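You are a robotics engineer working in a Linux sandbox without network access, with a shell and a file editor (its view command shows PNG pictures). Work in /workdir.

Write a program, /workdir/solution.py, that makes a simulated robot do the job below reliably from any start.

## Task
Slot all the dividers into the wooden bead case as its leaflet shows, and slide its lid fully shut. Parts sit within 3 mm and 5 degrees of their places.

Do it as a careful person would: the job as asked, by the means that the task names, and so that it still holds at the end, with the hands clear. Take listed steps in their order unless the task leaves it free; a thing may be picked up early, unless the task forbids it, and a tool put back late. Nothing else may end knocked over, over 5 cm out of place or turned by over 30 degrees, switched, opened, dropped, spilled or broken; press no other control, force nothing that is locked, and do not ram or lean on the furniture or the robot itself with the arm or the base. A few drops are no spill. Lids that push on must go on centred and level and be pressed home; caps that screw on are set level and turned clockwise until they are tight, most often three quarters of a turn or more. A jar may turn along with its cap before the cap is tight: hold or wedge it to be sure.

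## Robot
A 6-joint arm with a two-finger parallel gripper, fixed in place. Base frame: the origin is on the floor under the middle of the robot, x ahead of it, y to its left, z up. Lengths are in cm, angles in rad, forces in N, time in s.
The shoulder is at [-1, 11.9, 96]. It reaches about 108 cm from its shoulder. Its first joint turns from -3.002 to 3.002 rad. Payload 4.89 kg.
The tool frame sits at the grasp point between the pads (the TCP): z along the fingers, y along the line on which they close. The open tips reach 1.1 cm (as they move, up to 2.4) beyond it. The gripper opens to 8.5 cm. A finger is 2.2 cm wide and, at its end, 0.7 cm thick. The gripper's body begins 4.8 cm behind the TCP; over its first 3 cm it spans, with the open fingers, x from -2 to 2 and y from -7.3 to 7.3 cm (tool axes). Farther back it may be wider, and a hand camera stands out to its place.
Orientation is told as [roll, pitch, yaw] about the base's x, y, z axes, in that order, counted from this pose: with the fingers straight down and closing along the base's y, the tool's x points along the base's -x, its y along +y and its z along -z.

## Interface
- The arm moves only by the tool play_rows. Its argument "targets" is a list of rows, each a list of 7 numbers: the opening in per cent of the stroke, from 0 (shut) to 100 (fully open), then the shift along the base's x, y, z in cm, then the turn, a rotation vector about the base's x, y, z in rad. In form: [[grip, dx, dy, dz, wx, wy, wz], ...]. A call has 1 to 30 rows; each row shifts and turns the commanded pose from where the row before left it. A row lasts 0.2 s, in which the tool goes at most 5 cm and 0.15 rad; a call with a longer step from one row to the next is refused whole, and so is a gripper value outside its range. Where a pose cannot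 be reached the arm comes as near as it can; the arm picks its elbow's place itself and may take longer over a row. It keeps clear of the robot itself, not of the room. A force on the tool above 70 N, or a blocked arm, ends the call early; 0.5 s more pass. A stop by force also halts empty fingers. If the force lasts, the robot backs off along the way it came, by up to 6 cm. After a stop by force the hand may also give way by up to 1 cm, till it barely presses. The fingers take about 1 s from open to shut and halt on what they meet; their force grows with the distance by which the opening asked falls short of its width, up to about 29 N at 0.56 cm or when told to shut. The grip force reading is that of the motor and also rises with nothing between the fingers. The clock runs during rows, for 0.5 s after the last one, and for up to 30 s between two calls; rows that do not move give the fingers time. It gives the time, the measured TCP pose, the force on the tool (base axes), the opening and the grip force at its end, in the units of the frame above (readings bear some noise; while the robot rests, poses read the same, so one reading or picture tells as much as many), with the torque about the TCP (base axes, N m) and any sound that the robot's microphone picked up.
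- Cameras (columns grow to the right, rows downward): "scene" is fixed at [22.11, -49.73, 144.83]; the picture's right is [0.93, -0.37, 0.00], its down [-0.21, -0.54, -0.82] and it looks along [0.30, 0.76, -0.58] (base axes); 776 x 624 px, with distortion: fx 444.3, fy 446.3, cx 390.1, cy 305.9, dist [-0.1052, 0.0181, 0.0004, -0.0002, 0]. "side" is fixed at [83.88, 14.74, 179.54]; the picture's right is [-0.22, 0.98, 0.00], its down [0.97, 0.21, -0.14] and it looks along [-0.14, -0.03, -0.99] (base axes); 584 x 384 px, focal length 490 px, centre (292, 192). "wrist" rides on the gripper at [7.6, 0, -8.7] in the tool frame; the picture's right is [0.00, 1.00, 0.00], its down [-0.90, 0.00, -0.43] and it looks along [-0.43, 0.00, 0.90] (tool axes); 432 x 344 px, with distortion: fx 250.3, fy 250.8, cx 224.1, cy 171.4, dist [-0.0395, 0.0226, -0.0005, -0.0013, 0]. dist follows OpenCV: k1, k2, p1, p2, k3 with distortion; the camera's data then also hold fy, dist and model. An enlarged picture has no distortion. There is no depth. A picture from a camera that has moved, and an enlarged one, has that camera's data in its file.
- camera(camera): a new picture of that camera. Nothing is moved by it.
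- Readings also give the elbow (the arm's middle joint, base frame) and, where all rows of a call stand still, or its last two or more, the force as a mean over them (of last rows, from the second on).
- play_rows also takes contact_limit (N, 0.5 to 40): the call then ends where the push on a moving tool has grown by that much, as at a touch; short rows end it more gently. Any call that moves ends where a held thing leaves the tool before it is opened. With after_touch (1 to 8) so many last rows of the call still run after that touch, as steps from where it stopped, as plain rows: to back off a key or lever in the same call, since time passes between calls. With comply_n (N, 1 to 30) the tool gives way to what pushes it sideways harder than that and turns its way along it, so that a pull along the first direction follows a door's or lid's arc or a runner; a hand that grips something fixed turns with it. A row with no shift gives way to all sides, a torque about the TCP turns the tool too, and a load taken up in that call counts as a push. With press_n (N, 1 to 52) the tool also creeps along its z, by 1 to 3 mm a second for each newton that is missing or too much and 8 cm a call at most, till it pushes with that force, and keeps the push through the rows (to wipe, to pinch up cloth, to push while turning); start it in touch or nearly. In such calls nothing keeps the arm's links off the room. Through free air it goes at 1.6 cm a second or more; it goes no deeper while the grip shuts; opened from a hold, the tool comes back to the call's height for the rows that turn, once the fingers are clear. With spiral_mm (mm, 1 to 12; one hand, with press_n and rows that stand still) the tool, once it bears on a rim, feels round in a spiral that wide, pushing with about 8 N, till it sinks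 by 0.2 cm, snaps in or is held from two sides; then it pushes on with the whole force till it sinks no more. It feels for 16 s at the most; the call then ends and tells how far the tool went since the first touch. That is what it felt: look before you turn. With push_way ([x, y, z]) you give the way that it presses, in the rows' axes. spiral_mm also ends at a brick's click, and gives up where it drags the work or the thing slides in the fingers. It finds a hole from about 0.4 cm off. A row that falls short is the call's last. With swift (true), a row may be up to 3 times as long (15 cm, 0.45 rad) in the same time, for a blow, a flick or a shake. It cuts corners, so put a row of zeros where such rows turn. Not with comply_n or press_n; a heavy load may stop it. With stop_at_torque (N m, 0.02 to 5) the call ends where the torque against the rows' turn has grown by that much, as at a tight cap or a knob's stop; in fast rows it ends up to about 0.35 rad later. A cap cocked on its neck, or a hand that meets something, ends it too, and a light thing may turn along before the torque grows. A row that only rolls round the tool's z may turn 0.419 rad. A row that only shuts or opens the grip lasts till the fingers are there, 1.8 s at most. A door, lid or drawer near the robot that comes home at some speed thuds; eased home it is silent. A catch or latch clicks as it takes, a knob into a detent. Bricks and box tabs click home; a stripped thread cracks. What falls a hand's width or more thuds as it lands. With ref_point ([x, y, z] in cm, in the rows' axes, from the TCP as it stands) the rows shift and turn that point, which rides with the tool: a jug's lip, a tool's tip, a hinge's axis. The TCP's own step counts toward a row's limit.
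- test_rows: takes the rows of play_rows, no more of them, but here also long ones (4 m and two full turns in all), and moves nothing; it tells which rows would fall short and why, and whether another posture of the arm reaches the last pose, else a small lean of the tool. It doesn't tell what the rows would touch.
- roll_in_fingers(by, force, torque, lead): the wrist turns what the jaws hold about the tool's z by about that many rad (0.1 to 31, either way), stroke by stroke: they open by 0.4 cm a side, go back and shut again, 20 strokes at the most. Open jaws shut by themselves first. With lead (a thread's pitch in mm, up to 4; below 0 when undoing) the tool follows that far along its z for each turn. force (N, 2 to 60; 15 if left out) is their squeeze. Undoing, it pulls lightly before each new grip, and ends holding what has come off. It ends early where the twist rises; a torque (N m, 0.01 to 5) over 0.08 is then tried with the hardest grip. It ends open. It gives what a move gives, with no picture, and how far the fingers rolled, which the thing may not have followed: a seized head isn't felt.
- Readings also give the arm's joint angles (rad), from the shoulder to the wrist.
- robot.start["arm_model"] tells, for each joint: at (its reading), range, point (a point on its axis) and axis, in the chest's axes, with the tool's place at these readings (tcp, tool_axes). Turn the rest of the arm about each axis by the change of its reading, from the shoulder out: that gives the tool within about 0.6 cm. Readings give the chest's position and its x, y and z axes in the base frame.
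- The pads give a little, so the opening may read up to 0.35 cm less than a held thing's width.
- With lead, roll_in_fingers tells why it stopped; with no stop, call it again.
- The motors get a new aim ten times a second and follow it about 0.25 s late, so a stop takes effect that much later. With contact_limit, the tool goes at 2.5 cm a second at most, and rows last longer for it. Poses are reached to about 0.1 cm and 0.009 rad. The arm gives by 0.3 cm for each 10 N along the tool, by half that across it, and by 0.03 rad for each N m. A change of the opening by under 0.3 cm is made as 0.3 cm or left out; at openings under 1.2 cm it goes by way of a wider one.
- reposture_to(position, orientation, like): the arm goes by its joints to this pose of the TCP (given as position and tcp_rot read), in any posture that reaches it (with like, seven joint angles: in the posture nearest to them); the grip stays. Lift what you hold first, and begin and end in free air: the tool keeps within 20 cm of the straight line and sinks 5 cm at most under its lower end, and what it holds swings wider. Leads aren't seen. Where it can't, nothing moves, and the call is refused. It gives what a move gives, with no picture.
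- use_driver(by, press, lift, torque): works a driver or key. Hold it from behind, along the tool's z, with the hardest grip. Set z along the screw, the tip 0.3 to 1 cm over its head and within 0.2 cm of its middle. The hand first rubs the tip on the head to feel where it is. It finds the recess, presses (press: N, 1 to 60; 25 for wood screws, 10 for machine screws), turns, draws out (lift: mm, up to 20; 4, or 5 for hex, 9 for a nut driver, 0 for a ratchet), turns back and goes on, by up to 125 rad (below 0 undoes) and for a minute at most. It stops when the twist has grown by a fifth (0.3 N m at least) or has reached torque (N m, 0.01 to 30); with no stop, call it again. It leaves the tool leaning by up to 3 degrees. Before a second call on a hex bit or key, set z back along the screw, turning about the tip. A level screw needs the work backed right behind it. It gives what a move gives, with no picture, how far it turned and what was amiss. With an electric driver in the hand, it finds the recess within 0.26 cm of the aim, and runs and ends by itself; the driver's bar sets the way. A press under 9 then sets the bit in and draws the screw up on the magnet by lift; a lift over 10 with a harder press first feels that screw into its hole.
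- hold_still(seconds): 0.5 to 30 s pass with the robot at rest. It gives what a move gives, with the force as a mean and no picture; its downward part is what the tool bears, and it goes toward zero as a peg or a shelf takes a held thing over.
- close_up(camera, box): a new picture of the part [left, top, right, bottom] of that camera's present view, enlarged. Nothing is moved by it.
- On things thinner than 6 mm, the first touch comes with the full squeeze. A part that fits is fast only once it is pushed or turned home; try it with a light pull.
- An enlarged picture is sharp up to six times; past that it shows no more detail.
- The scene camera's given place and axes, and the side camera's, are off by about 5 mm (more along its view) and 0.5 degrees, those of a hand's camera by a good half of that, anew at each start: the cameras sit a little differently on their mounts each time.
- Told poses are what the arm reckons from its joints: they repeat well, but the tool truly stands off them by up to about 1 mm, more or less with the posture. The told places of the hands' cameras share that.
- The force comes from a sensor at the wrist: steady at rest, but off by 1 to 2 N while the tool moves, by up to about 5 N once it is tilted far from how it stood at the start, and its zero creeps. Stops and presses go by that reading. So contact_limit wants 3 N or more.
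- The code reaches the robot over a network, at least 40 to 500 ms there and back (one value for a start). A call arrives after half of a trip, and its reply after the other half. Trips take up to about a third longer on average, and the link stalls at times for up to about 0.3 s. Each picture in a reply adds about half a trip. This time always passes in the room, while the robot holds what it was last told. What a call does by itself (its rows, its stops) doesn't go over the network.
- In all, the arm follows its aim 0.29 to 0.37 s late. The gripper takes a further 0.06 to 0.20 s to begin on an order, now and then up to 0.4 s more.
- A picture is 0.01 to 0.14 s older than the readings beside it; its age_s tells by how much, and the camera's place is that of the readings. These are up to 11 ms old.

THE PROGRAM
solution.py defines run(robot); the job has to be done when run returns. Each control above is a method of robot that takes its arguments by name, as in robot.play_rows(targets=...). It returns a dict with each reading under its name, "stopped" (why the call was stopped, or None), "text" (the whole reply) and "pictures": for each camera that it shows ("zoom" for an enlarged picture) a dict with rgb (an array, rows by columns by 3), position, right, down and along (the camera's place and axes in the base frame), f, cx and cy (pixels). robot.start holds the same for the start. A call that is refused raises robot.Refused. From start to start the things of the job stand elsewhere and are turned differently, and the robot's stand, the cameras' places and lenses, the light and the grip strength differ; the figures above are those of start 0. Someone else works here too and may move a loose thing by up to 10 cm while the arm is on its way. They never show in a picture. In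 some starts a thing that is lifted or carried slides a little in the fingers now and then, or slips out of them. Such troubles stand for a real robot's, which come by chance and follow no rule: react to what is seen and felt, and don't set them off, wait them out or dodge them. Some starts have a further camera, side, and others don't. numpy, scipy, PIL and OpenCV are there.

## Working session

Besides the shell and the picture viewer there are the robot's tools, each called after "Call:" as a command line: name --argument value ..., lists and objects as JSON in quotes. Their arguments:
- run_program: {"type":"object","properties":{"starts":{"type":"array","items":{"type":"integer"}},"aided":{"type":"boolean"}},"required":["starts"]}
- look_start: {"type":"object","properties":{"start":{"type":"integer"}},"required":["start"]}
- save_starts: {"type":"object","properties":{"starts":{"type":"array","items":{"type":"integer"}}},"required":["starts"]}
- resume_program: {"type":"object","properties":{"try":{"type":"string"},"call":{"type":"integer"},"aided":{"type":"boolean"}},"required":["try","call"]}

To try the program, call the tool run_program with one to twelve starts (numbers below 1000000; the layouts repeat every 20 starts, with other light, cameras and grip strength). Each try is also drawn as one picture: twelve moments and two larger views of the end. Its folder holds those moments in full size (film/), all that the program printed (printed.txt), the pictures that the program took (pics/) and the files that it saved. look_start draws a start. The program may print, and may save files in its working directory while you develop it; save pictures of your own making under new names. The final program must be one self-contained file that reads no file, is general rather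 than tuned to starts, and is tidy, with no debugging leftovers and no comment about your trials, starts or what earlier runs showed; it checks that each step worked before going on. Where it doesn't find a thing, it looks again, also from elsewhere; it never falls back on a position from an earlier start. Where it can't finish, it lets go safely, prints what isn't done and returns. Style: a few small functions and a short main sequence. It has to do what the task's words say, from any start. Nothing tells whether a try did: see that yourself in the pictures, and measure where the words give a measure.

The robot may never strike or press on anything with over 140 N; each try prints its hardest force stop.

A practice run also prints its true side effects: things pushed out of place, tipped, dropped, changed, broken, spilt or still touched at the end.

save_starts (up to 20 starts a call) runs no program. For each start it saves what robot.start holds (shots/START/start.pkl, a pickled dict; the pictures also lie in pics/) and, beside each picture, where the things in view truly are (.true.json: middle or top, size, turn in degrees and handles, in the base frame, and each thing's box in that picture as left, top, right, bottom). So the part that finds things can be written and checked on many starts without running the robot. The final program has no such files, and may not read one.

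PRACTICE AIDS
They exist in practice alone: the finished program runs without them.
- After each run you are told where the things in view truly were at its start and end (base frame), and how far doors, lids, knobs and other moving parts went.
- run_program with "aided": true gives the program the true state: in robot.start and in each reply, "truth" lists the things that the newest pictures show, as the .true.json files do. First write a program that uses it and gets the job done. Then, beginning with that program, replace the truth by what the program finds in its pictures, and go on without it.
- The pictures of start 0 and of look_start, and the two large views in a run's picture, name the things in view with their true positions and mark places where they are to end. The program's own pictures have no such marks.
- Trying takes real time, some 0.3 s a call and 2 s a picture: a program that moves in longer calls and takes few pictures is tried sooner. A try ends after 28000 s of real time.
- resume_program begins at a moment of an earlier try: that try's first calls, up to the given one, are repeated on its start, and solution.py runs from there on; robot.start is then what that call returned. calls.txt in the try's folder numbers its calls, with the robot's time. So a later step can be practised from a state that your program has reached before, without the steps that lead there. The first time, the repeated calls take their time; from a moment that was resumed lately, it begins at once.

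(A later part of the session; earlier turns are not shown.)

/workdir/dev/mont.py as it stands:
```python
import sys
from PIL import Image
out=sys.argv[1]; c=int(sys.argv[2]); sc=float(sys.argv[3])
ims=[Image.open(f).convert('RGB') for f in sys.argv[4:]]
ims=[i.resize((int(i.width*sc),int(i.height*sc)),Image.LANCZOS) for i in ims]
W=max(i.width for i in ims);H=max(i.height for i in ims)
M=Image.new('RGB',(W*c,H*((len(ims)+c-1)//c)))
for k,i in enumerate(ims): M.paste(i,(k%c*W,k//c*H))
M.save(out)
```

```bash
cd /workdir; cat dev/act.py; cat dev/log.py; cat dev/build.sh
```

```text
TIP = 2.38            # shut fingertips below the TCP
FLOOR = 0.4           # top of the case's floor
RACK_FLOOR = 0.6
SHEET = 0.3
SLOTS = [(LONG, frame(0, y, FLOOR)) for y in (1.9, -1.9)] + \
        [(SHORT, frame(x, 0, FLOOR, np.pi / 2)) for x in (-5.8, 5.8, -2.9, 2.9, 0)]
HANDLE_ON_LID = frame(0, -4.0, SHEET)
LID_SHUT = frame(0, -0.3, LEDGE)
GRIP = {LONG: frame(1.45, 0, -3.0), SHORT: frame(0.4, 0, -3.0), HANDLE: frame(0, 0, -TIP - 0.3)}
AJAR = 15


class Trouble(Exception):
    """A step didn't work out."""


def angles(pose):
    return Rotation.from_matrix(pose[:3, :3]).as_euler('xyz')[::-1]


def raised(pose, height):
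    return frame(z=height) @ pose


def facing_away(pose):
    """The same place, turned by half a turn if that brings the hand's camera to the robot's side."""
    return pose if pose[0, 0] >= 0 else pose @ frame(yaw=np.pi)


class Arm:
    """The robot. A pose of the hand has z up and x away from the camera when the fingers point down."""

    def __init__(self, robot):
        self.robot, self.reading = robot, robot.start
        self.aim = self.hand
        self.opening = AJAR
        self.mount, self.white = np.eye(4), None

    @property
    def hand(self):
        return frame(*self.reading['position'], *self.reading['tcp_rot'][::-1])

    def rows(self, goal, step):
        start, end = (np.r_[pose[:3, 3], angles(pose)] for pose in (self.aim, goal))
        azimuth = [np.arctan2(at[1] - 12, at[0] - 6) for at in (start, end)]
        start[3], end[3] = (a + wrap(at[3] - a) for a, at in zip(azimuth, (start, end)))
        count = int(max(np.linalg.norm((end - start)[:3]) / step, np.linalg.norm((end - start)[3:]) / min(0.13, step / 10))) + 1
        poses = [frame(*at) for at in np.linspace(start, end, count + 1)]
        self.aim = goal
        return [[self.opening, *(b[:3, 3] - a[:3, 3]).tolist(), *Rotation.from_matrix(b[:3, :3] @ a[:3, :3].T).as_rotvec().tolist()]
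                for a, b in zip(poses, poses[1:])]

    def move(self, *goals, step=3.5, **options):
        """Go through the goals in straight lines; tells whether nothing stopped the arm."""
        rows = [row for goal in goals for row in self.rows(goal, step)]
        for first in range(0, len(rows), 30):
            self.reading = self.robot.play_rows(targets=rows[first:first + 30], **options)
            if self.reading['stopped']:
                self.aim = self.hand
                return False
        return True

    def go(self, *goals, **options):
        if not self.move(*goals, **options):
            raise Trouble(self.reading['stopped'])

    def settle(self, goal, **options):
        """Go to the goal and take out what the arm misses it by."""
        self.go(goal, **options)
        for _ in range(4):
            shift = goal[:3, 3] - self.hand[:3, 3]
            turn = wrap(angles(goal) - angles(self.hand))
            shift[:2] *= np.hypot(*shift[:2]) > 0.06
            shift[2] *= abs(shift[2]) > 0.07
            turn *= abs(turn) > 0.0055
            if not (shift.any() or turn.any()):
                return
            self.go(frame(*(self.aim[:3, 3] + 0.6 * shift), *(angles(self.aim) + 0.6 * turn)))

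    def fingers(self, opening):
        self.opening = opening
        self.reading = self.robot.play_rows(targets=[[opening, 0, 0, 0, 0, 0, 0]])
        return self.reading['finger_gap']

    def picture(self):
        return self.robot.camera(camera='wrist')['pictures']['wrist']

    def look(self):
        return View(self.picture(), self.hand, self.white, self.mount)


class Bench:
    """What is known of the table and of the things on it."""

    def __init__(self, arm):
        self.arm = arm
        self.z = self.case = self.rack = None
        self.back = np.inf
        self.low = []

    def above(self, at, height, yaw=0.):
        return frame(at[0], at[1], self.z + height, yaw)

    def travel(self, goal, height=9.5):
        """Go up, across in front of the leaflet, where there is room to turn, and down to the goal."""
        here = self.arm.aim
        top = max(here[2, 3], goal[2, 3], self.z + height)
        start, end = (raised(pose, top - pose[2, 3]) for pose in (here, goal))
        far = np.linalg.norm(start[:2, 3] - end[:2, 3]) > 12 or abs(wrap(yaw_of(start) - yaw_of(end))) > 0.4
        lane = min(start[0, 3], end[0, 3], self.back - 13)
        turns = [frame(x=lane - pose[0, 3]) @ pose for pose in (start, end)] if far else []
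        self.arm.go(start, *turns, end, goal)

    def survey(self):
        """Look over the table from three places, and map it."""
        arm, shots = self.arm, []
        arm.go(raised(arm.aim, max(0, 100 - arm.aim[2, 3])))
        for y in sorted((-20, 5, 30), reverse=bool(arm.aim[1, 3] > 5)):
            arm.go(frame(48, y, 113, pitch=-0.3))
            shots.append((arm.picture(), arm.hand))
        if arm.white is None:
            arm.white = table_colour(np.vstack([picture['rgb'] for picture, _ in shots]))
        self.views = [View(*shot, arm.white, arm.mount) for shot in shots]
        if self.z is None:
            self.z = min(np.arange(60, 90, 0.5), key=self.mismatch) - 1.5
        points, table = self.chart(0)
        inside = np.cumsum(opened(table['table'] > 0.5, 5), axis=0) > 0
        self.front = ~inside
        self.wall = inside & (closed(opened(inside & (table['white'] > 0.5), 3), 25))
        self.back = np.percentile(points[self.wall][:, 0], 0.5) if self.wall.any() else np.inf

    def mismatch(self, z):
        plans = [view.plan(grid((75, 0), z, 50, 1)) for view in self.views]
        pairs = [(a['table'], b['table'], a['seen'] & b['seen']) for a, b in zip(plans, plans[1:] + plans[:1])]
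        return sum(np.sum((a ^ b) & both) for a, b, both in pairs) / (1 + sum(np.sum((a | b) & both) for a, b, both in pairs))

    def chart(self, height):
        points = grid((75, 0), self.z + height, 55, 0.5)
        plans = [view.plan(points) for view in self.views]
        count = np.maximum(sum(plan['seen'] * 1. for plan in plans), 1)
        return points, {name: sum(plan[name] * 1. for plan in plans) / count for name in plans[0]}


def opened(mask, size):
    return cv2.morphologyEx(mask.astype(np.uint8), cv2.MORPH_OPEN, np.ones((size, size))) > 0


def closed(mask, size):
    return cv2.morphologyEx(mask.astype(np.uint8), cv2.MORPH_CLOSE, np.ones((size, size))) > 0


def within(points, pose, half_x, half_y):
    local = carry(inv(pose), points)
    return block(half_x, half_y)(local[..., 0], local[..., 1])


LEVEL = (2, 2, 0, 0.1, 0, 0)
HALF_TURN = np.radians(np.arange(0, 180, 4))


def is_case(found):
    return found.share > 0.55 and min(found.counts[:2]) >= 12


def case_candidates(points, plan):
    filling = np.maximum(plan['wood'], np.maximum(plan[LONG.name], plan[SHORT.name]))
    layers = [(plan['wood'] - plan['table'], block(9.6, 6.3, (7.6, 4.3))), (filling - plan['table'], block(8, 5)),
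              (plan['table'], block(13, 9.7, (11.4, 8.1)))]
    return [raised(pose, -2) for score, pose in search(points, layers, HALF_TURN, 17)[:3] if score > 1.5]


def calibrate(bench):
    """Find the case, feel the height of its floor, and learn from it how the camera sits on the hand."""
    arm = bench.arm
    bench.survey()
    for pose in case_candidates(*bench.chart(2)):
        bench.travel(bench.above(pose[:2, 3], 25))
        found = fit([arm.look()], CASE, pose, (2, 2, 2, 0.1, 0, 0), (3, 2, 1, 0.4))
        if found.share > 0.4:
            break
    else:
        raise Trouble('the case is not in sight')
    centre = found.pose[:3, 3]
    arm.opening = 0
    arm.go(frame(*centre[:2], centre[2] + 8))
    if arm.move(frame(*centre[:2], centre[2] + 1.5), step=0.15, contact_limit=3):
        raise Trouble("the case's floor wasn't felt")
    bench.z = arm.hand[2, 3] - TIP - FLOOR
    arm.opening = AJAR
    views = []
    for height, yaw, ahead in ((12, 0, -2), (17, 1.2, 1), (25, 0, 0), (17, -1.2, 1)):
        arm.go(*[bench.above(centre, 8)][:not views], bench.above(centre, height, yaw) @ frame(ahead))
        views.append(arm.look())
    start = bench.above(centre, 0, yaw_of(found.pose))
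    best = min((fit(views, CASE, start @ frame(yaw=flip), LEVEL, (1.5, 1, 0.6, 0.3, 0.2), (0.4,) * 3 + (0.008,) * 3)
                for flip in (0, np.pi)), key=lambda found: found.error)
    if best.share < 0.8 or abs(bench.z - centre[2]) > 1.5:
        raise Trouble('the views of the case disagree')
    bench.case, arm.mount = best.pose, best.mount


def track_case(bench, view):
    """Renew the case's pose from a view; tells whether it was near where it had been."""
    found = fit([view], CASE, bench.case, LEVEL, (1, 0.5, 0.2))
    if is_case(found):
        bench.case = found.pose
    return is_case(found)


def find_case(bench):
    """Look for the case about where it was, from higher up each time."""
    for height, ahead in ((22, 0), (34, -3), (34, -10)):
        bench.travel(bench.above(bench.case[:2, 3] + (ahead, 0), height))
        view = bench.arm.look()
        if track_case(bench, view):
            return
        points = grid(bench.case[:2, 3], bench.z + 2, 30, 0.5)
        for pose in case_candidates(points, view.plan(points)):
            pose = pose @ frame(yaw=np.pi * (pose[:3, 0] @ bench.case[:3, 0] < 0))
            found = fit([view], CASE, pose, LEVEL, (2, 1, 0.5, 0.2))
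            if is_case(found):
                bench.case = found.pose
                return
    raise Trouble('the case is not in sight')


def find_rack(bench):
    bench.survey()
    points, plan = bench.chart(2)
    colour = (plan[LONG.name] + plan[SHORT.name]) * ~within(points, bench.case, 12, 9) * ~bench.wall
    score, pose = search(points, [(colour, block(7, 7))], [0], 7)[0]
    bench.rack = pose[:2, 3]


def find_divider(bench, shape):
    """The pose of a divider that stands outside the case, seen from right above it."""
    arm, length = bench.arm, shape.size[0] / 2
    bench.travel(bench.above(bench.rack, 27))
    points = grid(bench.rack, bench.z + RACK_FLOOR + 2.8, 20, 0.15)
    colour = arm.look().plan(points)[shape.name] * ~within(points, bench.case, 10.4, 7.1)
    layers = [(colour, block(length, 0.16)), (-0.5 * colour, block(length + 1, 1.5, (length + 0.2, 1.1)))]
    score, pose = search(points, layers, np.radians(np.arange(0, 180, 2)), length + 2)[0]
    if score < 0.3:
        return None
    pose = facing_away(raised(pose, -2.8))
    bench.travel(raised(pose @ inv(GRIP[shape]), 4.2))
    found = fit([arm.look()], shape, pose, LEVEL, (1, 0.6, 0.3, 0.15))
    return found.pose if found.share > 0.5 and found.counts[0] > 15 else None


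def take_divider(bench, shape):
    arm = bench.arm
    pose = find_divider(bench, shape)
    if pose is None:
        find_rack(bench)
        raise Trouble(f'no {shape.name} in sight')
    grip = pose @ inv(GRIP[shape])
    arm.settle(raised(grip, 3))
    arm.go(frame(*arm.aim[:2, 3], grip[2, 3], *angles(arm.aim)), step=0.5, contact_limit=4)
    if not 0.15 < arm.fingers(0) < 0.5:
        raise Trouble(f'the fingers missed the {shape.name}')
    held = frame(*(inv(arm.hand) @ pose)[:3, 3] * (1, 0, 1))
    bench.low.append(pose)
    arm.go(raised(arm.aim, 2), step=0.5)
    return held


def in_hand(view, shape, held):
    found = fit([view], shape, view.hand @ held, (0.5, 0.1, 0, 0.01, 0, 0), (0.6, 0.3, 0.15))
    return inv(view.hand) @ found.pose


def line_up(bench, shape, held, place):
    """Bring the held thing to a pose in the case's frame, by what the camera shows of both."""
    arm = bench.arm
    for _ in range(4):
        view = arm.look()
        before = bench.case @ place @ inv(held)
        if not track_case(bench, view):
            raise Trouble('the case has moved')
        held = in_hand(view, shape, held)
        goal = bench.case @ place @ inv(held)
        arm.settle(goal, step=1)
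        if np.linalg.norm(goal[:3, 3] - view.hand[:3, 3]) < 0.5:
            return held
    raise Trouble(f"the {shape.name} doesn't come to rest over its place")


def slot_in(bench, shape, slot, held):
    arm = bench.arm
    find_case(bench)
    slot = inv(bench.case) @ facing_away(bench.case @ slot)
    over = raised(slot, 4.2 - FLOOR + 0.35)
    if shape is LONG:
        corner = frame(-shape.size[0] / 2)
        tilted = corner @ frame(pitch=-0.05) @ inv(corner)
        entry = over @ frame(0.2) @ tilted
    else:
        entry = over
    bench.travel(raised(bench.case @ entry @ inv(held), 1))
    held = line_up(bench, shape, held, entry)
    if shape is LONG:
        inside = raised(over, -0.8)
        path = [inside @ frame(0.2) @ tilted, inside @ frame(-0.13) @ tilted, inside @ frame(-0.13)]
        bias = arm.aim @ inv(arm.hand)
        arm.go(*[bench.case @ pose @ inv(held) for pose in path], step=0.2, contact_limit=5)
        held = line_up(bench, shape, held, inside)
    goal = bench.case @ slot @ inv(held)
    arm.move(raised(arm.aim, goal[2, 3] - arm.hand[2, 3] - 0.4), step=0.2, contact_limit=6)
    short = arm.hand[2, 3] - goal[2, 3]
    held = in_hand(arm.look(), shape, held)
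    if short > 0.25:
        raise Trouble(f'the {shape.name} stopped {short:.1f} cm above the floor')
    arm.fingers(AJAR)
    arm.go(raised(arm.aim, 4.5), step=1)


def lid_candidates(points, plan):
    at = (0, 4.0)
    layers = [(plan['wood'], block(2.3, 0.6)), (plan['table'], block(5, 3.6, (3.6, 2.2))),
              (plan['haze'], block(8.8, 5.7, at=at)), (-plan['haze'], block(12, 8.9, (10, 6.9), at))]
    return [(score, pose) for score, pose in search(points, layers, np.radians(np.arange(0, 360, 5)), 18)[:3] if score > 1.3]


def find_lid(bench):
    arm = bench.arm
    for score, rough in lid_candidates(*bench.chart(1)):
        bench.travel(bench.above(rough[:2, 3], 24))
        view = arm.look()
        points = grid(rough[:2, 3], bench.z + 1.2, 24, 0.3)
        for score, pose in lid_candidates(points, view.plan(points))[:1]:
            found = fit([view], HANDLE, raised(pose, SHEET - 1.2), LEVEL, (0.8, 0.5, 0.2))
            if found.share > 0.5:
                return found.pose
    raise Trouble('the lid is not in sight')


def shut_lid(bench):
    arm = bench.arm
    bench.survey()
    handle = find_lid(bench)
    shut = LID_SHUT @ HANDLE_ON_LID

    def strain(flip):
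        poses = [pose @ flip for pose in (handle, bench.case @ shut, bench.case @ frame(y=-12) @ shut)]
        return max(abs(wrap(yaw_of(pose) - np.arctan2(pose[1, 3] - 12, pose[0, 3] - 6))) for pose in poses)

    flip = min((np.eye(4), frame(yaw=np.pi)), key=strain)
    arm.opening = 30
    bench.travel(raised(handle @ flip @ inv(GRIP[HANDLE]), 5) @ frame(-2))
    found = fit([arm.look()], HANDLE, handle, LEVEL, (0.6, 0.3, 0.15))
    if found.share < 0.5:
        raise Trouble('the lid has moved')
    grip = found.pose @ flip @ inv(GRIP[HANDLE])
    arm.settle(raised(grip, 2))
    arm.go(frame(*arm.aim[:2, 3], grip[2, 3], *angles(arm.aim)), step=0.3, contact_limit=4)
    if not 0.8 < arm.fingers(0) < 1.4:
        raise Trouble("the fingers missed the lid's handle")
    held = frame(*(inv(arm.hand) @ found.pose)[:3, 3] * (1, 0, 1)) @ flip
    arm.go(raised(arm.aim, 2), step=0.5)

    def lid_at(depth, height, nose):
        """The handle's pose with the lid's leading edge that far past the case's front and over the ledge."""
        return frame(0, depth - 6.6, LEDGE + height, roll=-nose) @ frame(y=-6.3) @ HANDLE_ON_LID

    def hand_at(*where):
        return bench.case @ lid_at(*where) @ inv(held)

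    bench.travel(raised(bench.case @ shut @ frame(y=-2) @ inv(held), 9))
    if not track_case(bench, arm.look()):
        raise Trouble('the case has moved')
    arm.go(hand_at(0.5, 5, 0.03), hand_at(0.5, 1.2, 0.03))
    arm.look()
    arm.settle(hand_at(0.5, 0.4, 0.03))
    arm.go(hand_at(0.5, -0.1, 0.03), step=0.2, contact_limit=5)
    arm.go(hand_at(2.0, -0.05, 0.03), step=0.2, contact_limit=5)
    arm.go(hand_at(3.0, 0.03, 0), step=0.2, contact_limit=5)
    arm.look()
    arm.go(hand_at(7.5, 0.03, 0), step=0.5, contact_limit=5)
    gap = arm.fingers(21)
    arm.move(hand_at(12.6 + (gap - 1.2) / 2 + 0.3, 0.1, 0), step=0.4, contact_limit=8)
    arm.go(arm.aim @ flip @ frame(y=-0.2) @ flip)
    arm.go(raised(arm.aim, 4), step=1)
    find_case(bench)


def run(robot):
    bench = Bench(Arm(robot))
    calibrate(bench)
    find_rack(bench)
    for shape, slot in SLOTS:
        slot_in(bench, shape, slot, take_divider(bench, shape))
    shut_lid(bench)


# ---- development instrumentation ----
import functools, traceback, pickle
_T = {}
def _truth_pose(t):
    return t['centre'], t['yaw'], t['tilt']
class _Spy:
    def __init__(s, r): s.r = r; s.start = r.start; s.Refused = r.Refused; s.n = 0; s.last = r.start
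    def __getattr__(s, name):
        def call(**kw):
            s.n += 1
            r = getattr(s.r, name)(**kw)
            if 'position' in r:
                s.last = r
                extra = [l for l in r['text'].split('\n') if not l.startswith(('t:', 'position', 'tcp_rot', 'ft_', 'wrist_t', 'finger_', 'grasp_', 'joint', 'elbow', 'chest', 'mean force', 'stopped in row'))]
                print(f"  {s.n} t{r['t']} n{len(kw.get('targets', []))}", r['position'], r['tcp_rot'], 'F', r['ft_force'], 'T', r['wrist_torque'], 'gap', r['finger_gap'], (r['stopped'] or '')[:70], *extra)
            else:
                msg = ''
                for t in r.get('truth', []):
                    k = t['name']
                    if k in ('long divider', 'short divider', 'sliding lid'):
                        h = frame(*s.last['position'], *s.last['tcp_rot'][::-1]); loc = carry(inv(h), t['centre'])
                        if np.linalg.norm(loc) < 7 and s.last['finger_gap'] < 1.3 and (abs(loc[1]) < 0.7 or 'lid' in k): msg += f" HELD {k} {loc.round(2).tolist()} yaw {t['yaw']} tilt {t['tilt']}"
                    if k == 'wooden bead case': msg += f" CASE {t['centre'][:2]} {t['yaw']} {t['tilt']}"
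                print(f'  {s.n} {name}', msg)
            return r
        return call
def _p(T): return f'{T[:3,3].round(2).tolist()} {np.degrees(angles(T)).round(1).tolist()}'
_fit = fit
def fit(views, shape, pose, slack, *a, **k):
    f = _fit(views, shape, pose, slack, *a, **k)
    d = inv(pose) @ f.pose
    print(f'    fit {shape.name} {_p(f.pose)} d {_p(d)} share {f.share:.2f} n {f.counts.astype(int).tolist()} err {f.error:.3f}' + (f' mount {_p(f.mount)}' if len(views) > 2 else ''))
    return f
_search = search
def search(*a, **k):
    r = _search(*a, **k); print('    search', [(round(float(s), 2), p[:2, 3].round(1).tolist(), round(np.degrees(yaw_of(p)))) for s, p in r[:3]]); return r
def _trace(name):
    f = globals()[name]
    def g(*a, **k):
        print('>', name, *[x.name for x in a if hasattr(x, 'tint')])
        try: r = f(*a, **k)
        except Trouble as e: print('! TROUBLE in', name, e); raise
        if isinstance(r, np.ndarray) and r.shape == (4, 4): print('<', name, _p(r))
        return r
    globals()[name] = g
for _n in ('calibrate find_case find_rack find_divider take_divider slot_in in_hand find_lid shut_lid take_lid slide_lid make_room shift_case is_seated stand_up').split():
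    if _n in globals(): _trace(_n)
_run = run
def run(robot):
    try: _run(_Spy(robot))
    except Trouble as e: print('ENDED', e)
    print(('.' * 79 + '\n') * 0)
#!/bin/bash
cd /workdir; if [ "$1" = clean ]; then cat dev/vis.py dev/act.py > solution.py; else cat dev/vis.py dev/act.py dev/log.py $1 > solution.py; fi; python3 -m py_compile solution.py
```

```bash
cd /workdir; cut -c1-230 runs/008_start37/printed.txt | sed -n 1,220p
```

```text
> calibrate
  1 t1.8 n1 [56.39, -12.46, 102.58] [0.0, 0.0, 0.0] F [-0.1, -0.3, 0.0] T [0.03, -0.02, 0.01] gap 1.32 
  2 t3.7 n5 [47.98, -20.03, 113.02] [0.0, -0.301, 0.0] F [0.9, 0.3, -0.6] T [-0.08, 0.06, -0.01] gap 1.32 
  3 camera  CASE [60.9, 1.3] -69.0 0
  4 t6.5 n8 [47.98, 4.96, 113.01] [-0.004, -0.298, 0.0] F [0.7, 0.0, -1.0] T [-0.04, 0.01, -0.01] gap 1.32 
  5 camera  CASE [60.9, 1.3] -69.0 0
  6 t9.2 n8 [47.95, 29.87, 112.96] [-0.004, -0.298, 0.002] F [0.7, -0.2, -0.4] T [-0.01, 0.04, 0.01] gap 1.32 
  7 camera  CASE [60.9, 1.3] -69.0 0
    search [(2.92, [62.0, 1.5], 112), (1.45, [57.5, 33.0], 28), (1.42, [84.0, 7.5], 92)]
  8 t17.2 n21 [62.01, 1.35, 98.99] [0.002, -0.002, 0.0] F [0.3, -0.4, 0.7] T [0.07, 0.04, 0.0] gap 1.32 
  9 camera  CASE [60.9, 1.3] -69.0 0
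    fit case [61.11, 1.37, 74.12] [110.6, 0.0, 0.0] d [0.22, 0.87, 0.12] [-1.4, 0.0, 0.0] share 0.70 n [49, 88, 0] err 0.469
  10 t19.4 n5 [61.1, 1.21, 82.06] [0.002, -0.002, 0.0] F [0.1, -0.4, -0.2] T [0.07, 0.0, 0.0] gap 0.0 
  11 t26.3 n30 [61.07, 1.23, 77.58] [0.002, -0.002, 0.0] F [0.4, -0.1, 0.3] T [0.02, 0.06, 0.01] gap 0.0 
  12 t28.6 n14 [61.09, 1.24, 76.79] [0.002, -0.002, 0.0] F [-0.1, -0.4, 0.8] T [0.06, -0.02, -0.01] gap 0.0 stopped in row 8: the force on the tool changed by as much as was aske
  13 t30.2 n4 [59.14, 1.35, 86.02] [-0.005, 0.002, 0.0] F [0.0, -0.1, -0.6] T [0.03, -0.01, -0.01] gap 1.27 
  14 camera  CASE [60.9, 1.3] -69.0 0
  15 t33.4 n10 [61.53, 2.28, 91.0] [0.002, 0.002, 1.201] F [0.6, -0.2, -0.3] T [0.04, 0.06, -0.01] gap 1.27 
  16 camera  CASE [60.9, 1.3] -69.0 0
  17 t36.6 n10 [61.06, 1.33, 99.04] [-0.004, 0.0, -0.002] F [0.0, 0.0, -0.4] T [0.02, 0.0, 0.0] gap 1.27 
  18 camera  CASE [60.9, 1.3] -69.0 0
  19 t39.8 n10 [61.53, 0.46, 91.0] [-0.005, 0.001, -1.204] F [0.1, 0.0, 0.2] T [0.01, 0.02, 0.01] gap 1.27 
  20 camera  CASE [60.9, 1.3] -69.0 0
    fit case [61.14, 1.37, 74.01] [113.0, 0.0, 0.0] d [-0.01, -0.03, 0.0] [2.4, 0.0, 0.0] share 0.81 n [231, 230, 55] err 0.308 mount [-0.44, 0.24, -0.05] [-2.1, 1.2, 0.2]
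    fit case [60.98, 1.27, 74.01] [-69.3, 0.0, 0.0] d [0.05, -0.17, 0.0] [0.1, 0.0, 0.0] share 0.99 n [315, 299, 64] err 0.032 mount [-0.01, 0.07, -0.11] [-0.1, -0.1, 0.2]
> find_rack
  21 t41.8 n3 [61.44, 0.47, 100.0] [-0.003, 0.0, -1.204] F [-0.4, 0.0, -0.4] T [0.01, -0.06, -0.01] gap 1.27 
  22 t44.6 n10 [47.98, -19.91, 113.01] [-0.003, -0.297, 0.0] F [0.6, 0.2, -0.8] T [-0.06, 0.0, -0.03] gap 1.27 
  23 camera  CASE [60.9, 1.3] -69.0 0
  24 t47.4 n8 [48.0, 5.07, 112.98] [-0.005, -0.297, -0.002] F [0.5, 0.0, -0.8] T [-0.02, -0.02, -0.01] gap 1.27 
  25 camera  CASE [60.9, 1.3] -69.0 0
  26 t50.2 n8 [47.95, 30.0, 112.98] [-0.007, -0.299, -0.002] F [0.6, 0.0, -0.7] T [-0.02, 0.01, -0.02] gap 1.27 
  27 camera  CASE [60.9, 1.3] -69.0 0
    search [(0.35, [56.0, 32.0], 0), (0.34, [59.5, 35.0], 0), (0.13, [114.5, 21.5], 0)]
> take_divider long divider
> find_divider long divider
  28 t53.1 n8 [55.97, 31.93, 100.97] [-0.005, 0.004, -0.002] F [0.2, -0.3, 0.1] T [0.04, 0.03, -0.01] gap 1.27 
  29 camera  CASE [60.9, 1.3] -69.0 0
    search [(0.65, [54.0, 31.4], 120), (0.64, [61.6, 36.2], 118), (0.12, [57.4, 34.7], 84)]
  30 t61.3 n18 [53.36, 32.61, 81.8] [-0.004, 0.004, -1.051] F [0.4, -0.2, 0.0] T [0.05, 0.04, -0.01] gap 1.27 
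  31 camera  CASE [60.9, 1.3] -69.0 0 HELD long divider [1.53, 0.01, -5.79] yaw -61.0 tilt 0
    fit long divider [54.18, 31.23, 74.61] [-60.9, 0.0, 0.0] d [0.21, 0.03, 0.0] [-0.9, 0.0, 0.0] share 0.95 n [35, 6, 22] err 0.131
< find_divider [54.18, 31.23, 74.61] [-60.9, 0.0, 0.0]
  32 t62.7 n1 [53.47, 32.42, 80.59] [-0.002, 0.003, -1.06] F [0.6, 0.1, 0.4] T [-0.01, 0.08, 0.01] gap 1.27 
  33 t63.8 n1 [53.53, 32.53, 80.62] [-0.002, 0.003, -1.061] F [0.3, 0.0, 0.1] T [0.01, 0.04, -0.02] gap 1.27 
  34 t64.9 n1 [53.47, 32.42, 80.6] [-0.002, 0.003, -1.061] F [0.2, 0.2, 0.5] T [0.0, 0.02, 0.0] gap 1.27 
  35 t66.0 n1 [53.43, 32.57, 80.59] [-0.002, 0.003, -1.06] F [0.6, -0.2, -0.1] T [0.04, 0.08, -0.02] gap 1.27 
  36 t67.0 n1 [53.52, 32.5, 80.6] [-0.002, 0.003, -1.061] F [-0.1, 0.1, -0.2] T [0.01, -0.02, -0.01] gap 1.27 
  37 t69.3 n7 [53.46, 32.46, 77.59] [-0.002, 0.003, -1.06] F [0.6, 0.0, 0.3] T [0.01, 0.08, 0.01] gap 1.27 
  38 t70.8 n1 [53.46, 32.46, 77.59] [-0.002, 0.004, -1.067] F [0.5, -0.2, 0.1] T [0.04, 0.03, 0.01] gap 0.28 
  39 t72.7 n5 [53.47, 32.45, 79.58] [-0.003, 0.004, -1.067] F [0.4, -0.1, -0.6] T [0.04, 0.05, -0.02] gap 0.28 
< take_divider [1.44, 0.0, -2.97] [0.0, 0.0, 0.0]
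> slot_in long divider
> find_case
  40 t77.3 n19 [61.0, 1.29, 96.02] [-0.002, 0.004, -0.002] F [0.1, -0.1, -0.1] T [0.01, 0.01, 0.0] gap 0.28 
  41 camera  CASE [60.9, 1.3] -69.0 0 HELD long divider [1.31, 0.02, -1.61] yaw 0.0 tilt 0
    fit case [60.96, 1.26, 74.01] [-69.3, 0.0, 0.0] d [0.0, -0.02, 0.0] [-0.0, 0.0, 0.0] share 0.98 n [72, 87, 32] err 0.031
  42 t81.9 n17 [62.25, 3.28, 82.89] [-0.001, -0.049, -1.211] F [0.4, 0.3, -0.5] T [-0.03, 0.06, -0.01] gap 0.28 
  43 camera  CASE [60.9, 1.3] -69.0 0 HELD long divider [1.28, -0.03, -1.55] yaw -69.0 tilt 3
    fit case [60.96, 1.27, 74.01] [-69.3, 0.0, 0.0] d [-0.01, -0.0, 0.0] [0.0, 0.0, 0.0] share 1.00 n [76, 50, 0] err 0.098
> in_hand long divider
    fit long divider [62.78, 1.88, 79.99] [-69.6, -2.8, -0.0] d [-0.09, 0.0, 0.0] [-0.2, 0.0, -0.0] share 1.00 n [26, 6, 0] err 0.070
< in_hand [1.35, 0.0, -2.97] [-0.2, 0.0, -0.0]
  44 t83.3 n1 [62.25, 3.17, 81.85] [-0.003, -0.047, -1.211] F [0.0, 0.0, 0.1] T [0.01, 0.01, 0.0] gap 0.28 
  45 t84.4 n1 [62.26, 3.18, 81.87] [-0.003, -0.049, -1.203] F [0.0, 0.1, 0.2] T [-0.01, -0.01, -0.01] gap 0.28 
  46 camera  CASE [60.9, 1.3] -69.0 0 HELD long divider [1.31, 0.05, -1.64] yaw -69.0 tilt 3
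    fit case [60.96, 1.27, 74.01] [-69.2, 0.0, 0.0] d [-0.0, 0.0, 0.0] [0.0, 0.0, 0.0] share 0.98 n [73, 48, 0] err 0.062
> in_hand long divider
    fit long divider [62.79, 1.78, 78.97] [-69.1, -2.8, -0.2] d [0.01, -0.0, 0.0] [0.0, 0.0, -0.0] share 1.00 n [26, 6, 0] err 0.068
< in_hand [1.36, 0.0, -2.97] [-0.2, 0.0, -0.0]
  47 t85.8 n1 [62.26, 3.18, 81.87] [-0.004, -0.049, -1.211] F [0.0, 0.0, -0.2] T [0.0, -0.01, 0.0] gap 0.28 
  48 t86.9 n1 [62.26, 3.18, 81.86] [-0.003, -0.049, -1.203] F [0.2, 0.2, 0.0] T [-0.01, 0.02, -0.02] gap 0.28 
  49 t89.6 n9 [62.23, 3.4, 80.68] [-0.005, 0.002, -1.206] F [0.0, -0.5, -0.3] T [0.09, 0.0, -0.01] gap 0.28 
  50 camera  CASE [60.9, 1.4] -69.0 0 HELD long divider [1.29, 0.02, -1.58] yaw -69.0 tilt 0
    fit case [60.92, 1.34, 74.01] [-69.3, 0.0, 0.0] d [-0.08, -0.01, 0.0] [-0.0, 0.0, 0.0] share 0.98 n [67, 48, 0] err 0.072
> in_hand long divider
    fit long divider [62.7, 2.11, 77.7] [-69.3, 0.1, -0.3] d [0.02, -0.01, -0.0] [-0.0, 0.0, 0.0] share 1.00 n [26, 6, 22] err 0.039
< in_hand [1.37, -0.01, -2.97] [-0.2, 0.0, -0.0]
  51 t91.0 n1 [62.22, 3.39, 80.68] [-0.005, 0.002, -1.206] F [0.2, -0.1, -0.2] T [0.02, 0.03, -0.01] gap 0.28 
  52 t92.0 n1 [62.25, 3.25, 80.68] [-0.005, 0.002, -1.206] F [0.6, -0.2, -0.3] T [0.05, 0.09, 0.0] gap 0.28 
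  53 t96.7 n19 [62.24, 3.25, 77.4] [-0.005, 0.002, -1.206] F [0.6, -0.1, 0.6] T [0.02, 0.06, -0.01] gap 0.28 stopped in row 19: the force on the tool changed by as much as was ask
  54 camera  CASE [60.9, 1.4] -69.0 0 HELD long divider [1.34, -0.01, -1.6] yaw -69.0 tilt 0
> in_hand long divider
    fit long divider [62.67, 2.13, 74.42] [-69.3, 0.1, -0.3] d [-0.17, 0.02, 0.0] [0.0, 0.0, 0.0] share 1.00 n [28, 6, 0] err 0.098
< in_hand [1.2, 0.02, -2.97] [-0.2, 0.0, -0.0]
  55 t98.9 n1 [62.24, 3.26, 77.4] [-0.005, 0.002, -1.206] F [-0.1, -0.1, 0.2] T [0.03, -0.02, -0.01] gap 1.27 
  56 t100.8 n5 [62.25, 3.26, 81.88] [-0.005, 0.002, -1.206] F [0.1, -0.5, -0.5] T [0.08, 0.0, 0.0] gap 1.27 
> take_divider long divider
> find_divider long divider
  57 t105.6 n20 [55.94, 32.03, 101.01] [0.004, -0.002, -0.005] F [0.6, -0.3, -0.7] T [0.03, 0.07, -0.01] gap 1.27 
  58 camera  CASE [60.9, 1.4] -69.0 0
    search [(0.68, [61.6, 36.0], 118), (0.07, [62.4, 42.0], 178), (0.07, [67.1, 33.6], 68)]
  59 t114.2 n19 [60.86, 37.38, 81.84] [0.005, -0.002, -1.082] F [0.0, 0.2, -0.3] T [-0.02, -0.02, 0.0] gap 1.27 
  60 camera  CASE [60.9, 1.4] -69.0 0 HELD long divider [2.01, 0.19, -5.85] yaw -61.0 tilt 0
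    fit long divider [62.05, 35.6, 74.61] [-61.0, 0.0, 0.0] d [0.63, 0.22, 0.0] [1.0, 0.0, 0.0] share 0.95 n [31, 6, 22] err 0.104
< find_divider [62.05, 35.6, 74.61] [-61.0, 0.0, 0.0]
  61 t115.6 n1 [61.26, 36.88, 80.59] [0.007, -0.002, -1.065] F [0.0, -0.3, -0.1] T [0.05, 0.0, -0.01] gap 1.27 
  62 t116.6 n1 [61.42, 36.91, 80.63] [-0.001, 0.002, -1.065] F [0.0, -0.2, -0.5] T [0.03, -0.01, -0.01] gap 1.27 
  63 t117.7 n1 [61.28, 36.88, 80.65] [0.0, 0.002, -1.065] F [0.1, -0.2, -0.3] T [0.03, 0.0, -0.02] gap 1.27 
  64 t118.8 n1 [61.35, 36.83, 80.62] [0.0, 0.002, -1.065] F [0.1, 0.1, -0.3] T [0.0, 0.0, 0.0] gap 1.27 
  65 t121.0 n7 [61.35, 36.84, 77.59] [0.0, 0.002, -1.065] F [0.0, 0.2, 0.0] T [-0.02, -0.01, -0.01] gap 1.27 
  66 t122.3 n1 [61.35, 36.84, 77.6] [0.0, 0.002, -1.065] F [0.0, -0.3, 0.0] T [0.04, -0.03, -0.01] gap 0.28 
  67 t124.2 n5 [61.32, 36.85, 79.65] [0.0, 0.002, -1.065] F [0.0, -0.2, -0.7] T [0.03, 0.0, -0.02] gap 0.28 
< take_divider [1.43, 0.0, -2.99] [0.0, 0.0, 0.0]
> slot_in long divider
> find_case
  68 t128.9 n19 [60.83, 1.27, 95.97] [0.0, -0.002, -0.002] F [0.3, 0.2, -0.4] T [-0.03, 0.05, -0.01] gap 0.28 
  69 camera  CASE [60.9, 1.4] -69.0 0 HELD long divider [1.26, 0.03, -3.27] yaw 0.0 tilt 1
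    fit case [61.0, 1.35, 74.01] [-69.3, 0.0, 0.0] d [0.02, 0.07, 0.0] [-0.0, 0.0, 0.0] share 0.98 n [72, 87, 32] err 0.035
  70 t133.5 n17 [58.64, 1.91, 82.96] [0.005, -0.054, -1.21] F [0.5, 0.1, -0.9] T [-0.01, 0.07, -0.01] gap 0.28 
  71 camera  CASE [60.9, 1.4] -69.0 0 HELD long divider [1.25, 0.04, -3.33] yaw -69.0 tilt 2
    fit case [60.94, 1.33, 74.01] [-69.2, 0.0, 0.0] d [-0.0, -0.06, 0.0] [0.1, 0.0, 0.0] share 1.00 n [65, 50, 0] err 0.022
> in_hand long divider
    fit long divider [59.2, 0.56, 80.05] [-69.5, -3.1, 0.3] d [-0.13, 0.03, -0.0] [-0.1, 0.0, -0.0] share 1.00 n [26, 6, 22] err 0.255
< in_hand [1.3, 0.03, -2.99] [-0.1, 0.0, -0.0]
  72 t135.1 n2 [58.64, 1.82, 82.01] [0.005, -0.059, -1.208] F [0.2, 0.6, 1.3] T [-0.11, -0.02, 0.01] gap 0.28 
  73 t136.2 n1 [58.64, 1.78, 81.97] [0.007, -0.051, -1.208] F [0.1, 0.1, 1.6] T [-0.13, -0.06, 0.01] gap 0.28 
  74 t137.5 n1 [58.65, 1.78, 81.92] [0.002, -0.049, -1.208] F [0.1, 0.4, 1.3] T [-0.14, -0.05, 0.02] gap 0.28 
  75 camera  CASE [60.9, 1.4] -69.0 0 HELD long divider [1.33, 0.02, -3.19] yaw -69.0 tilt 5
    fit case [60.92, 1.3, 74.01] [-69.3, 0.0, 0.0] d [0.02, -0.02, 0.0] [-0.0, 0.0, 0.0] share 1.00 n [66, 50, 0] err 0.032
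> in_hand long divider
    fit long divider [59.18, 0.41, 79.0] [-69.3, -2.8, 0.1] d [0.03, -0.03, 0.0] [0.1, 0.0, 0.0] share 0.97 n [25, 6, 0] err 0.392
< in_hand [1.33, 0.01, -2.99] [-0.1, 0.0, 0.0]
  76 t138.9 n1 [58.64, 1.77, 81.92] [0.002, -0.049, -1.208] F [0.3, -0.1, 0.0] T [0.01, 0.03, 0.0] gap 0.28 
  77 t139.9 n1 [58.65, 1.77, 81.92] [0.002, -0.049, -1.208] F [0.0, 0.1, -0.3] T [0.0, 0.01, 0.01] gap 0.28 
  78 t141.0 n1 [58.65, 1.77, 81.92] [0.002, -0.049, -1.208] F [0.1, 0.0, -0.5] T [-0.01, 0.0, 0.01] gap 0.28 
  79 t142.1 n1 [58.71, 1.88, 81.93] [0.002, -0.049, -1.208] F [-0.1, -0.7, 0.0] T [0.1, -0.02, 0.0] gap 0.28 
  80 t144.9 n10 [58.62, 1.98, 80.78] [0.003, -0.005, -1.211] F [0.5, 0.3, 1.1] T [-0.08, -0.07, 0.08] gap 0.28 
  81 camera  CASE [60.9, 1.4] -69.0 0 HELD long divider [1.45, -0.05, -2.99] yaw -69.0 tilt 11
    fit case [60.94, 1.31, 74.01] [-69.2, 0.0, 0.0] d [-0.0, 0.02, 0.0] [0.0, 0.0, 0.0] share 0.99 n [64, 49, 0] err 0.027
> in_hand long divider
    fit long divider [59.12, 0.71, 77.8] [-69.5, -0.3, 0.2] d [0.02, 0.01, 0.0] [-0.0, 0.0, 0.0] share 0.85 n [18, 6, 22] err 0.339
< in_hand [1.35, 0.01, -2.99] [-0.1, 0.0, 0.0]
  82 t146.4 n1 [58.61, 1.85, 80.79] [0.003, -0.003, -1.215] F [0.2, 0.5, 0.2] T [-0.04, 0.05, -0.02] gap 0.28 
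  83 t147.4 n1 [58.71, 1.77, 80.78] [0.004, -0.004, -1.207] F [0.0, -0.1, -0.1] T [-0.01, 0.02, -0.02] gap 0.28 
  84 t148.5 n1 [58.67, 1.92, 80.79] [0.004, -0.004, -1.206] F [0.1, -0.4, -0.4] T [0.05, 0.03, 0.01] gap 0.28 
  85 t149.9 n19 [58.69, 1.93, 80.58] [0.004, -0.007, -1.206] F [0.6, 0.0, 0.7] T [-0.11, 0.03, 0.0] gap 0.28 stopped in row 3: the force on the tool changed by as much as was aske
  86 camera  CASE [60.9, 1.4] -69.0 0 HELD long divider [1.5, -0.05, -2.89] yaw -69.0 tilt 12
> in_hand long divider
    fit long divider [59.2, 0.71, 77.6] [-69.2, -0.4, 0.2] d [-0.05, 0.01, 0.0] [-0.0, 0.0, 0.0] share 0.75 n [18, 6, 0] err 0.554
< in_hand [1.3, 0.03, -2.99] [-0.1, 0.0, -0.0]
! TROUBLE in slot_in the long divider stopped 3.2 cm above the floor
ENDED the long divider stopped 3.2 cm above the floor
```

```bash
cd /workdir; python3 - <<'E'
import json,glob,numpy as np
for s in range(20):
    f=glob.glob(f'shots/{s}/pics/*scene.json')[0]
    j=json.load(open(f))
    print(s, np.round(j['position'],0), np.round(j['along'],2), j.get('f') or j.get('fx'), [x.split('/')[-1] for x in glob.glob(f'shots/{s}/pics/*side.png')])
for d in sorted(glob.glob('runs/007*')):
    f=glob.glob(d+'/pics/*scene.json')
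    if f:
        j=json.load(open(f[0])); print(d, np.round(j['position'],0), np.round(j['along'],2), j.get('f'))
E
ls runs/008_start37/pics | head -80
```

```text
0 [ 22. -50. 145.] [ 0.3   0.76 -0.58] 444.3 ['000_side.png']
1 [  5. -50. 129.] [ 0.34  0.87 -0.36] 386.4 ['000_side.png']
2 [ 40. -50. 129.] [ 0.49  0.63 -0.6 ] 394.2 ['000_side.png']
3 [ 22.  50. 129.] [ 0.64 -0.5  -0.59] 388.4 ['000_side.png']
4 [ 22. -50. 145.] [ 0.29  0.76 -0.58] 384.5 ['000_side.png']
5 [  5.  50. 129.] [ 0.67 -0.46 -0.58] 455.5 ['000_side.png']
6 [ 40.  50. 129.] [ 0.42 -0.68 -0.6 ] 393.8 ['000_side.png']
7 [ 22.  50. 129.] [ 0.75 -0.51 -0.42] 411.6 ['000_side.png']
8 [ 22.  50. 129.] [ 0.49 -0.74 -0.45] 422.0 ['000_side.png']
9 [  5.  65. 129.] [ 0.76 -0.45 -0.46] 429.6 ['000_side.png']
10 [ 22.  50. 129.] [ 0.51 -0.49 -0.7 ] 359.3 ['000_side.png']
11 [  5.  65. 145.] [ 0.54 -0.69 -0.48] 410.4 ['000_side.png']
12 [  5.  65. 129.] [ 0.37 -0.82 -0.45] 353.3 ['000_side.png']
13 [  5.  65. 129.] [ 0.44 -0.76 -0.49] 380.2 ['000_side.png']
14 [  5.  65. 129.] [ 0.65 -0.52 -0.55] 432.0 ['000_side.png']
15 [ 22.  65. 129.] [ 0.63 -0.46 -0.62] 443.3 ['000_side.png']
16 [  5. -65. 145.] [ 0.66  0.61 -0.44] 434.9 ['000_side.png']
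17 [ 40. -50. 129.] [ 0.25  0.7  -0.67] 347.5 ['000_side.png']
18 [  5. -50. 129.] [ 0.61  0.6  -0.52] 399.7 ['000_side.png']
19 [  5.  65. 129.] [ 0.39 -0.75 -0.53] 387.2 ['000_side.png']
runs/007_start20 [  5. -65. 145.] [ 0.32  0.84 -0.43] 376.4
runs/007_start21 [ 22.  65. 129.] [ 0.51 -0.75 -0.41] 356.9
runs/007_start23 [ 40. -50. 145.] [ 0.44  0.63 -0.64] 348.5
runs/007_start24 [ 22.  65. 129.] [ 0.8  -0.46 -0.39] 363.6
runs/007_start25 [ 40.  50. 145.] [-0.01 -0.5  -0.87] 352.0
runs/007_start27 [  5.  65. 129.] [ 0.48 -0.67 -0.57] 423.7
runs/007_start28 [  5.  50. 145.] [ 0.13 -0.71 -0.69] 351.1
runs/007_start29 [ 40. -65. 129.] [ 0.26  0.77 -0.58] 399.1
runs/007_start32 [  5. -65. 145.] [ 0.57  0.51 -0.64] 422.4
runs/007_start33 [  5.  50. 145.] [ 0.7  -0.52 -0.5 ] 410.7
runs/007_start37 [ 22.  50. 145.] [ 0.62 -0.42 -0.67] 439.3
runs/007_start39 [ 22. -65. 145.] [ 0.12  0.61 -0.79] 370.9
000_scene.json
000_scene.png
000_side.json
000_side.png
000_wrist.json
000_wrist.png
003_wrist.json
003_wrist.png
006_wrist.json
006_wrist.png
008_wrist.json
008_wrist.png
011_wrist.json
011_wrist.png
017_wrist.json
017_wrist.png
020_wrist.json
020_wrist.png
022_wrist.json
022_wrist.png
025_wrist.json
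025_wrist.png
028_wrist.json
028_wrist.png
031_wrist.json
031_wrist.png
034_wrist.json
034_wrist.png
036_wrist.json
036_wrist.png
039_wrist.json
039_wrist.png
051_wrist.json
051_wrist.png
054_wrist.json
054_wrist.png
057_wrist.json
057_wrist.png
062_wrist.json
062_wrist.png
067_wrist.json
067_wrist.png
072_wrist.json
072_wrist.png
075_wrist.json
075_wrist.png
086_wrist.json
086_wrist.png
088_wrist.json
088_wrist.png
093_wrist.json
093_wrist.png
100_wrist.json
100_wrist.png
105_wrist.json
105_wrist.png
```

```bash
cd /workdir; P=runs/008_start37/pics; python3 dev/mont.py /tmp/m.png 2 2 $P/051_wrist.png $P/057_wrist.png $P/086_wrist.png $P/088_wrist.png; cat runs/008_start37/calls.txt | sed -n '48,58p;80,90p' | cut -c1-150
```

```text
48 86.9 s play_rows
49 89.6 s play_rows
50 89.8 s camera
51 91.0 s play_rows
52 92.0 s play_rows
53 96.7 s play_rows
54 96.9 s camera
55 98.9 s play_rows
56 100.8 s play_rows
57 105.6 s play_rows
58 105.8 s camera
80 144.9 s play_rows
81 145.2 s camera
82 146.4 s play_rows
83 147.4 s play_rows
84 148.5 s play_rows
85 149.9 s play_rows
86 150.1 s camera
```

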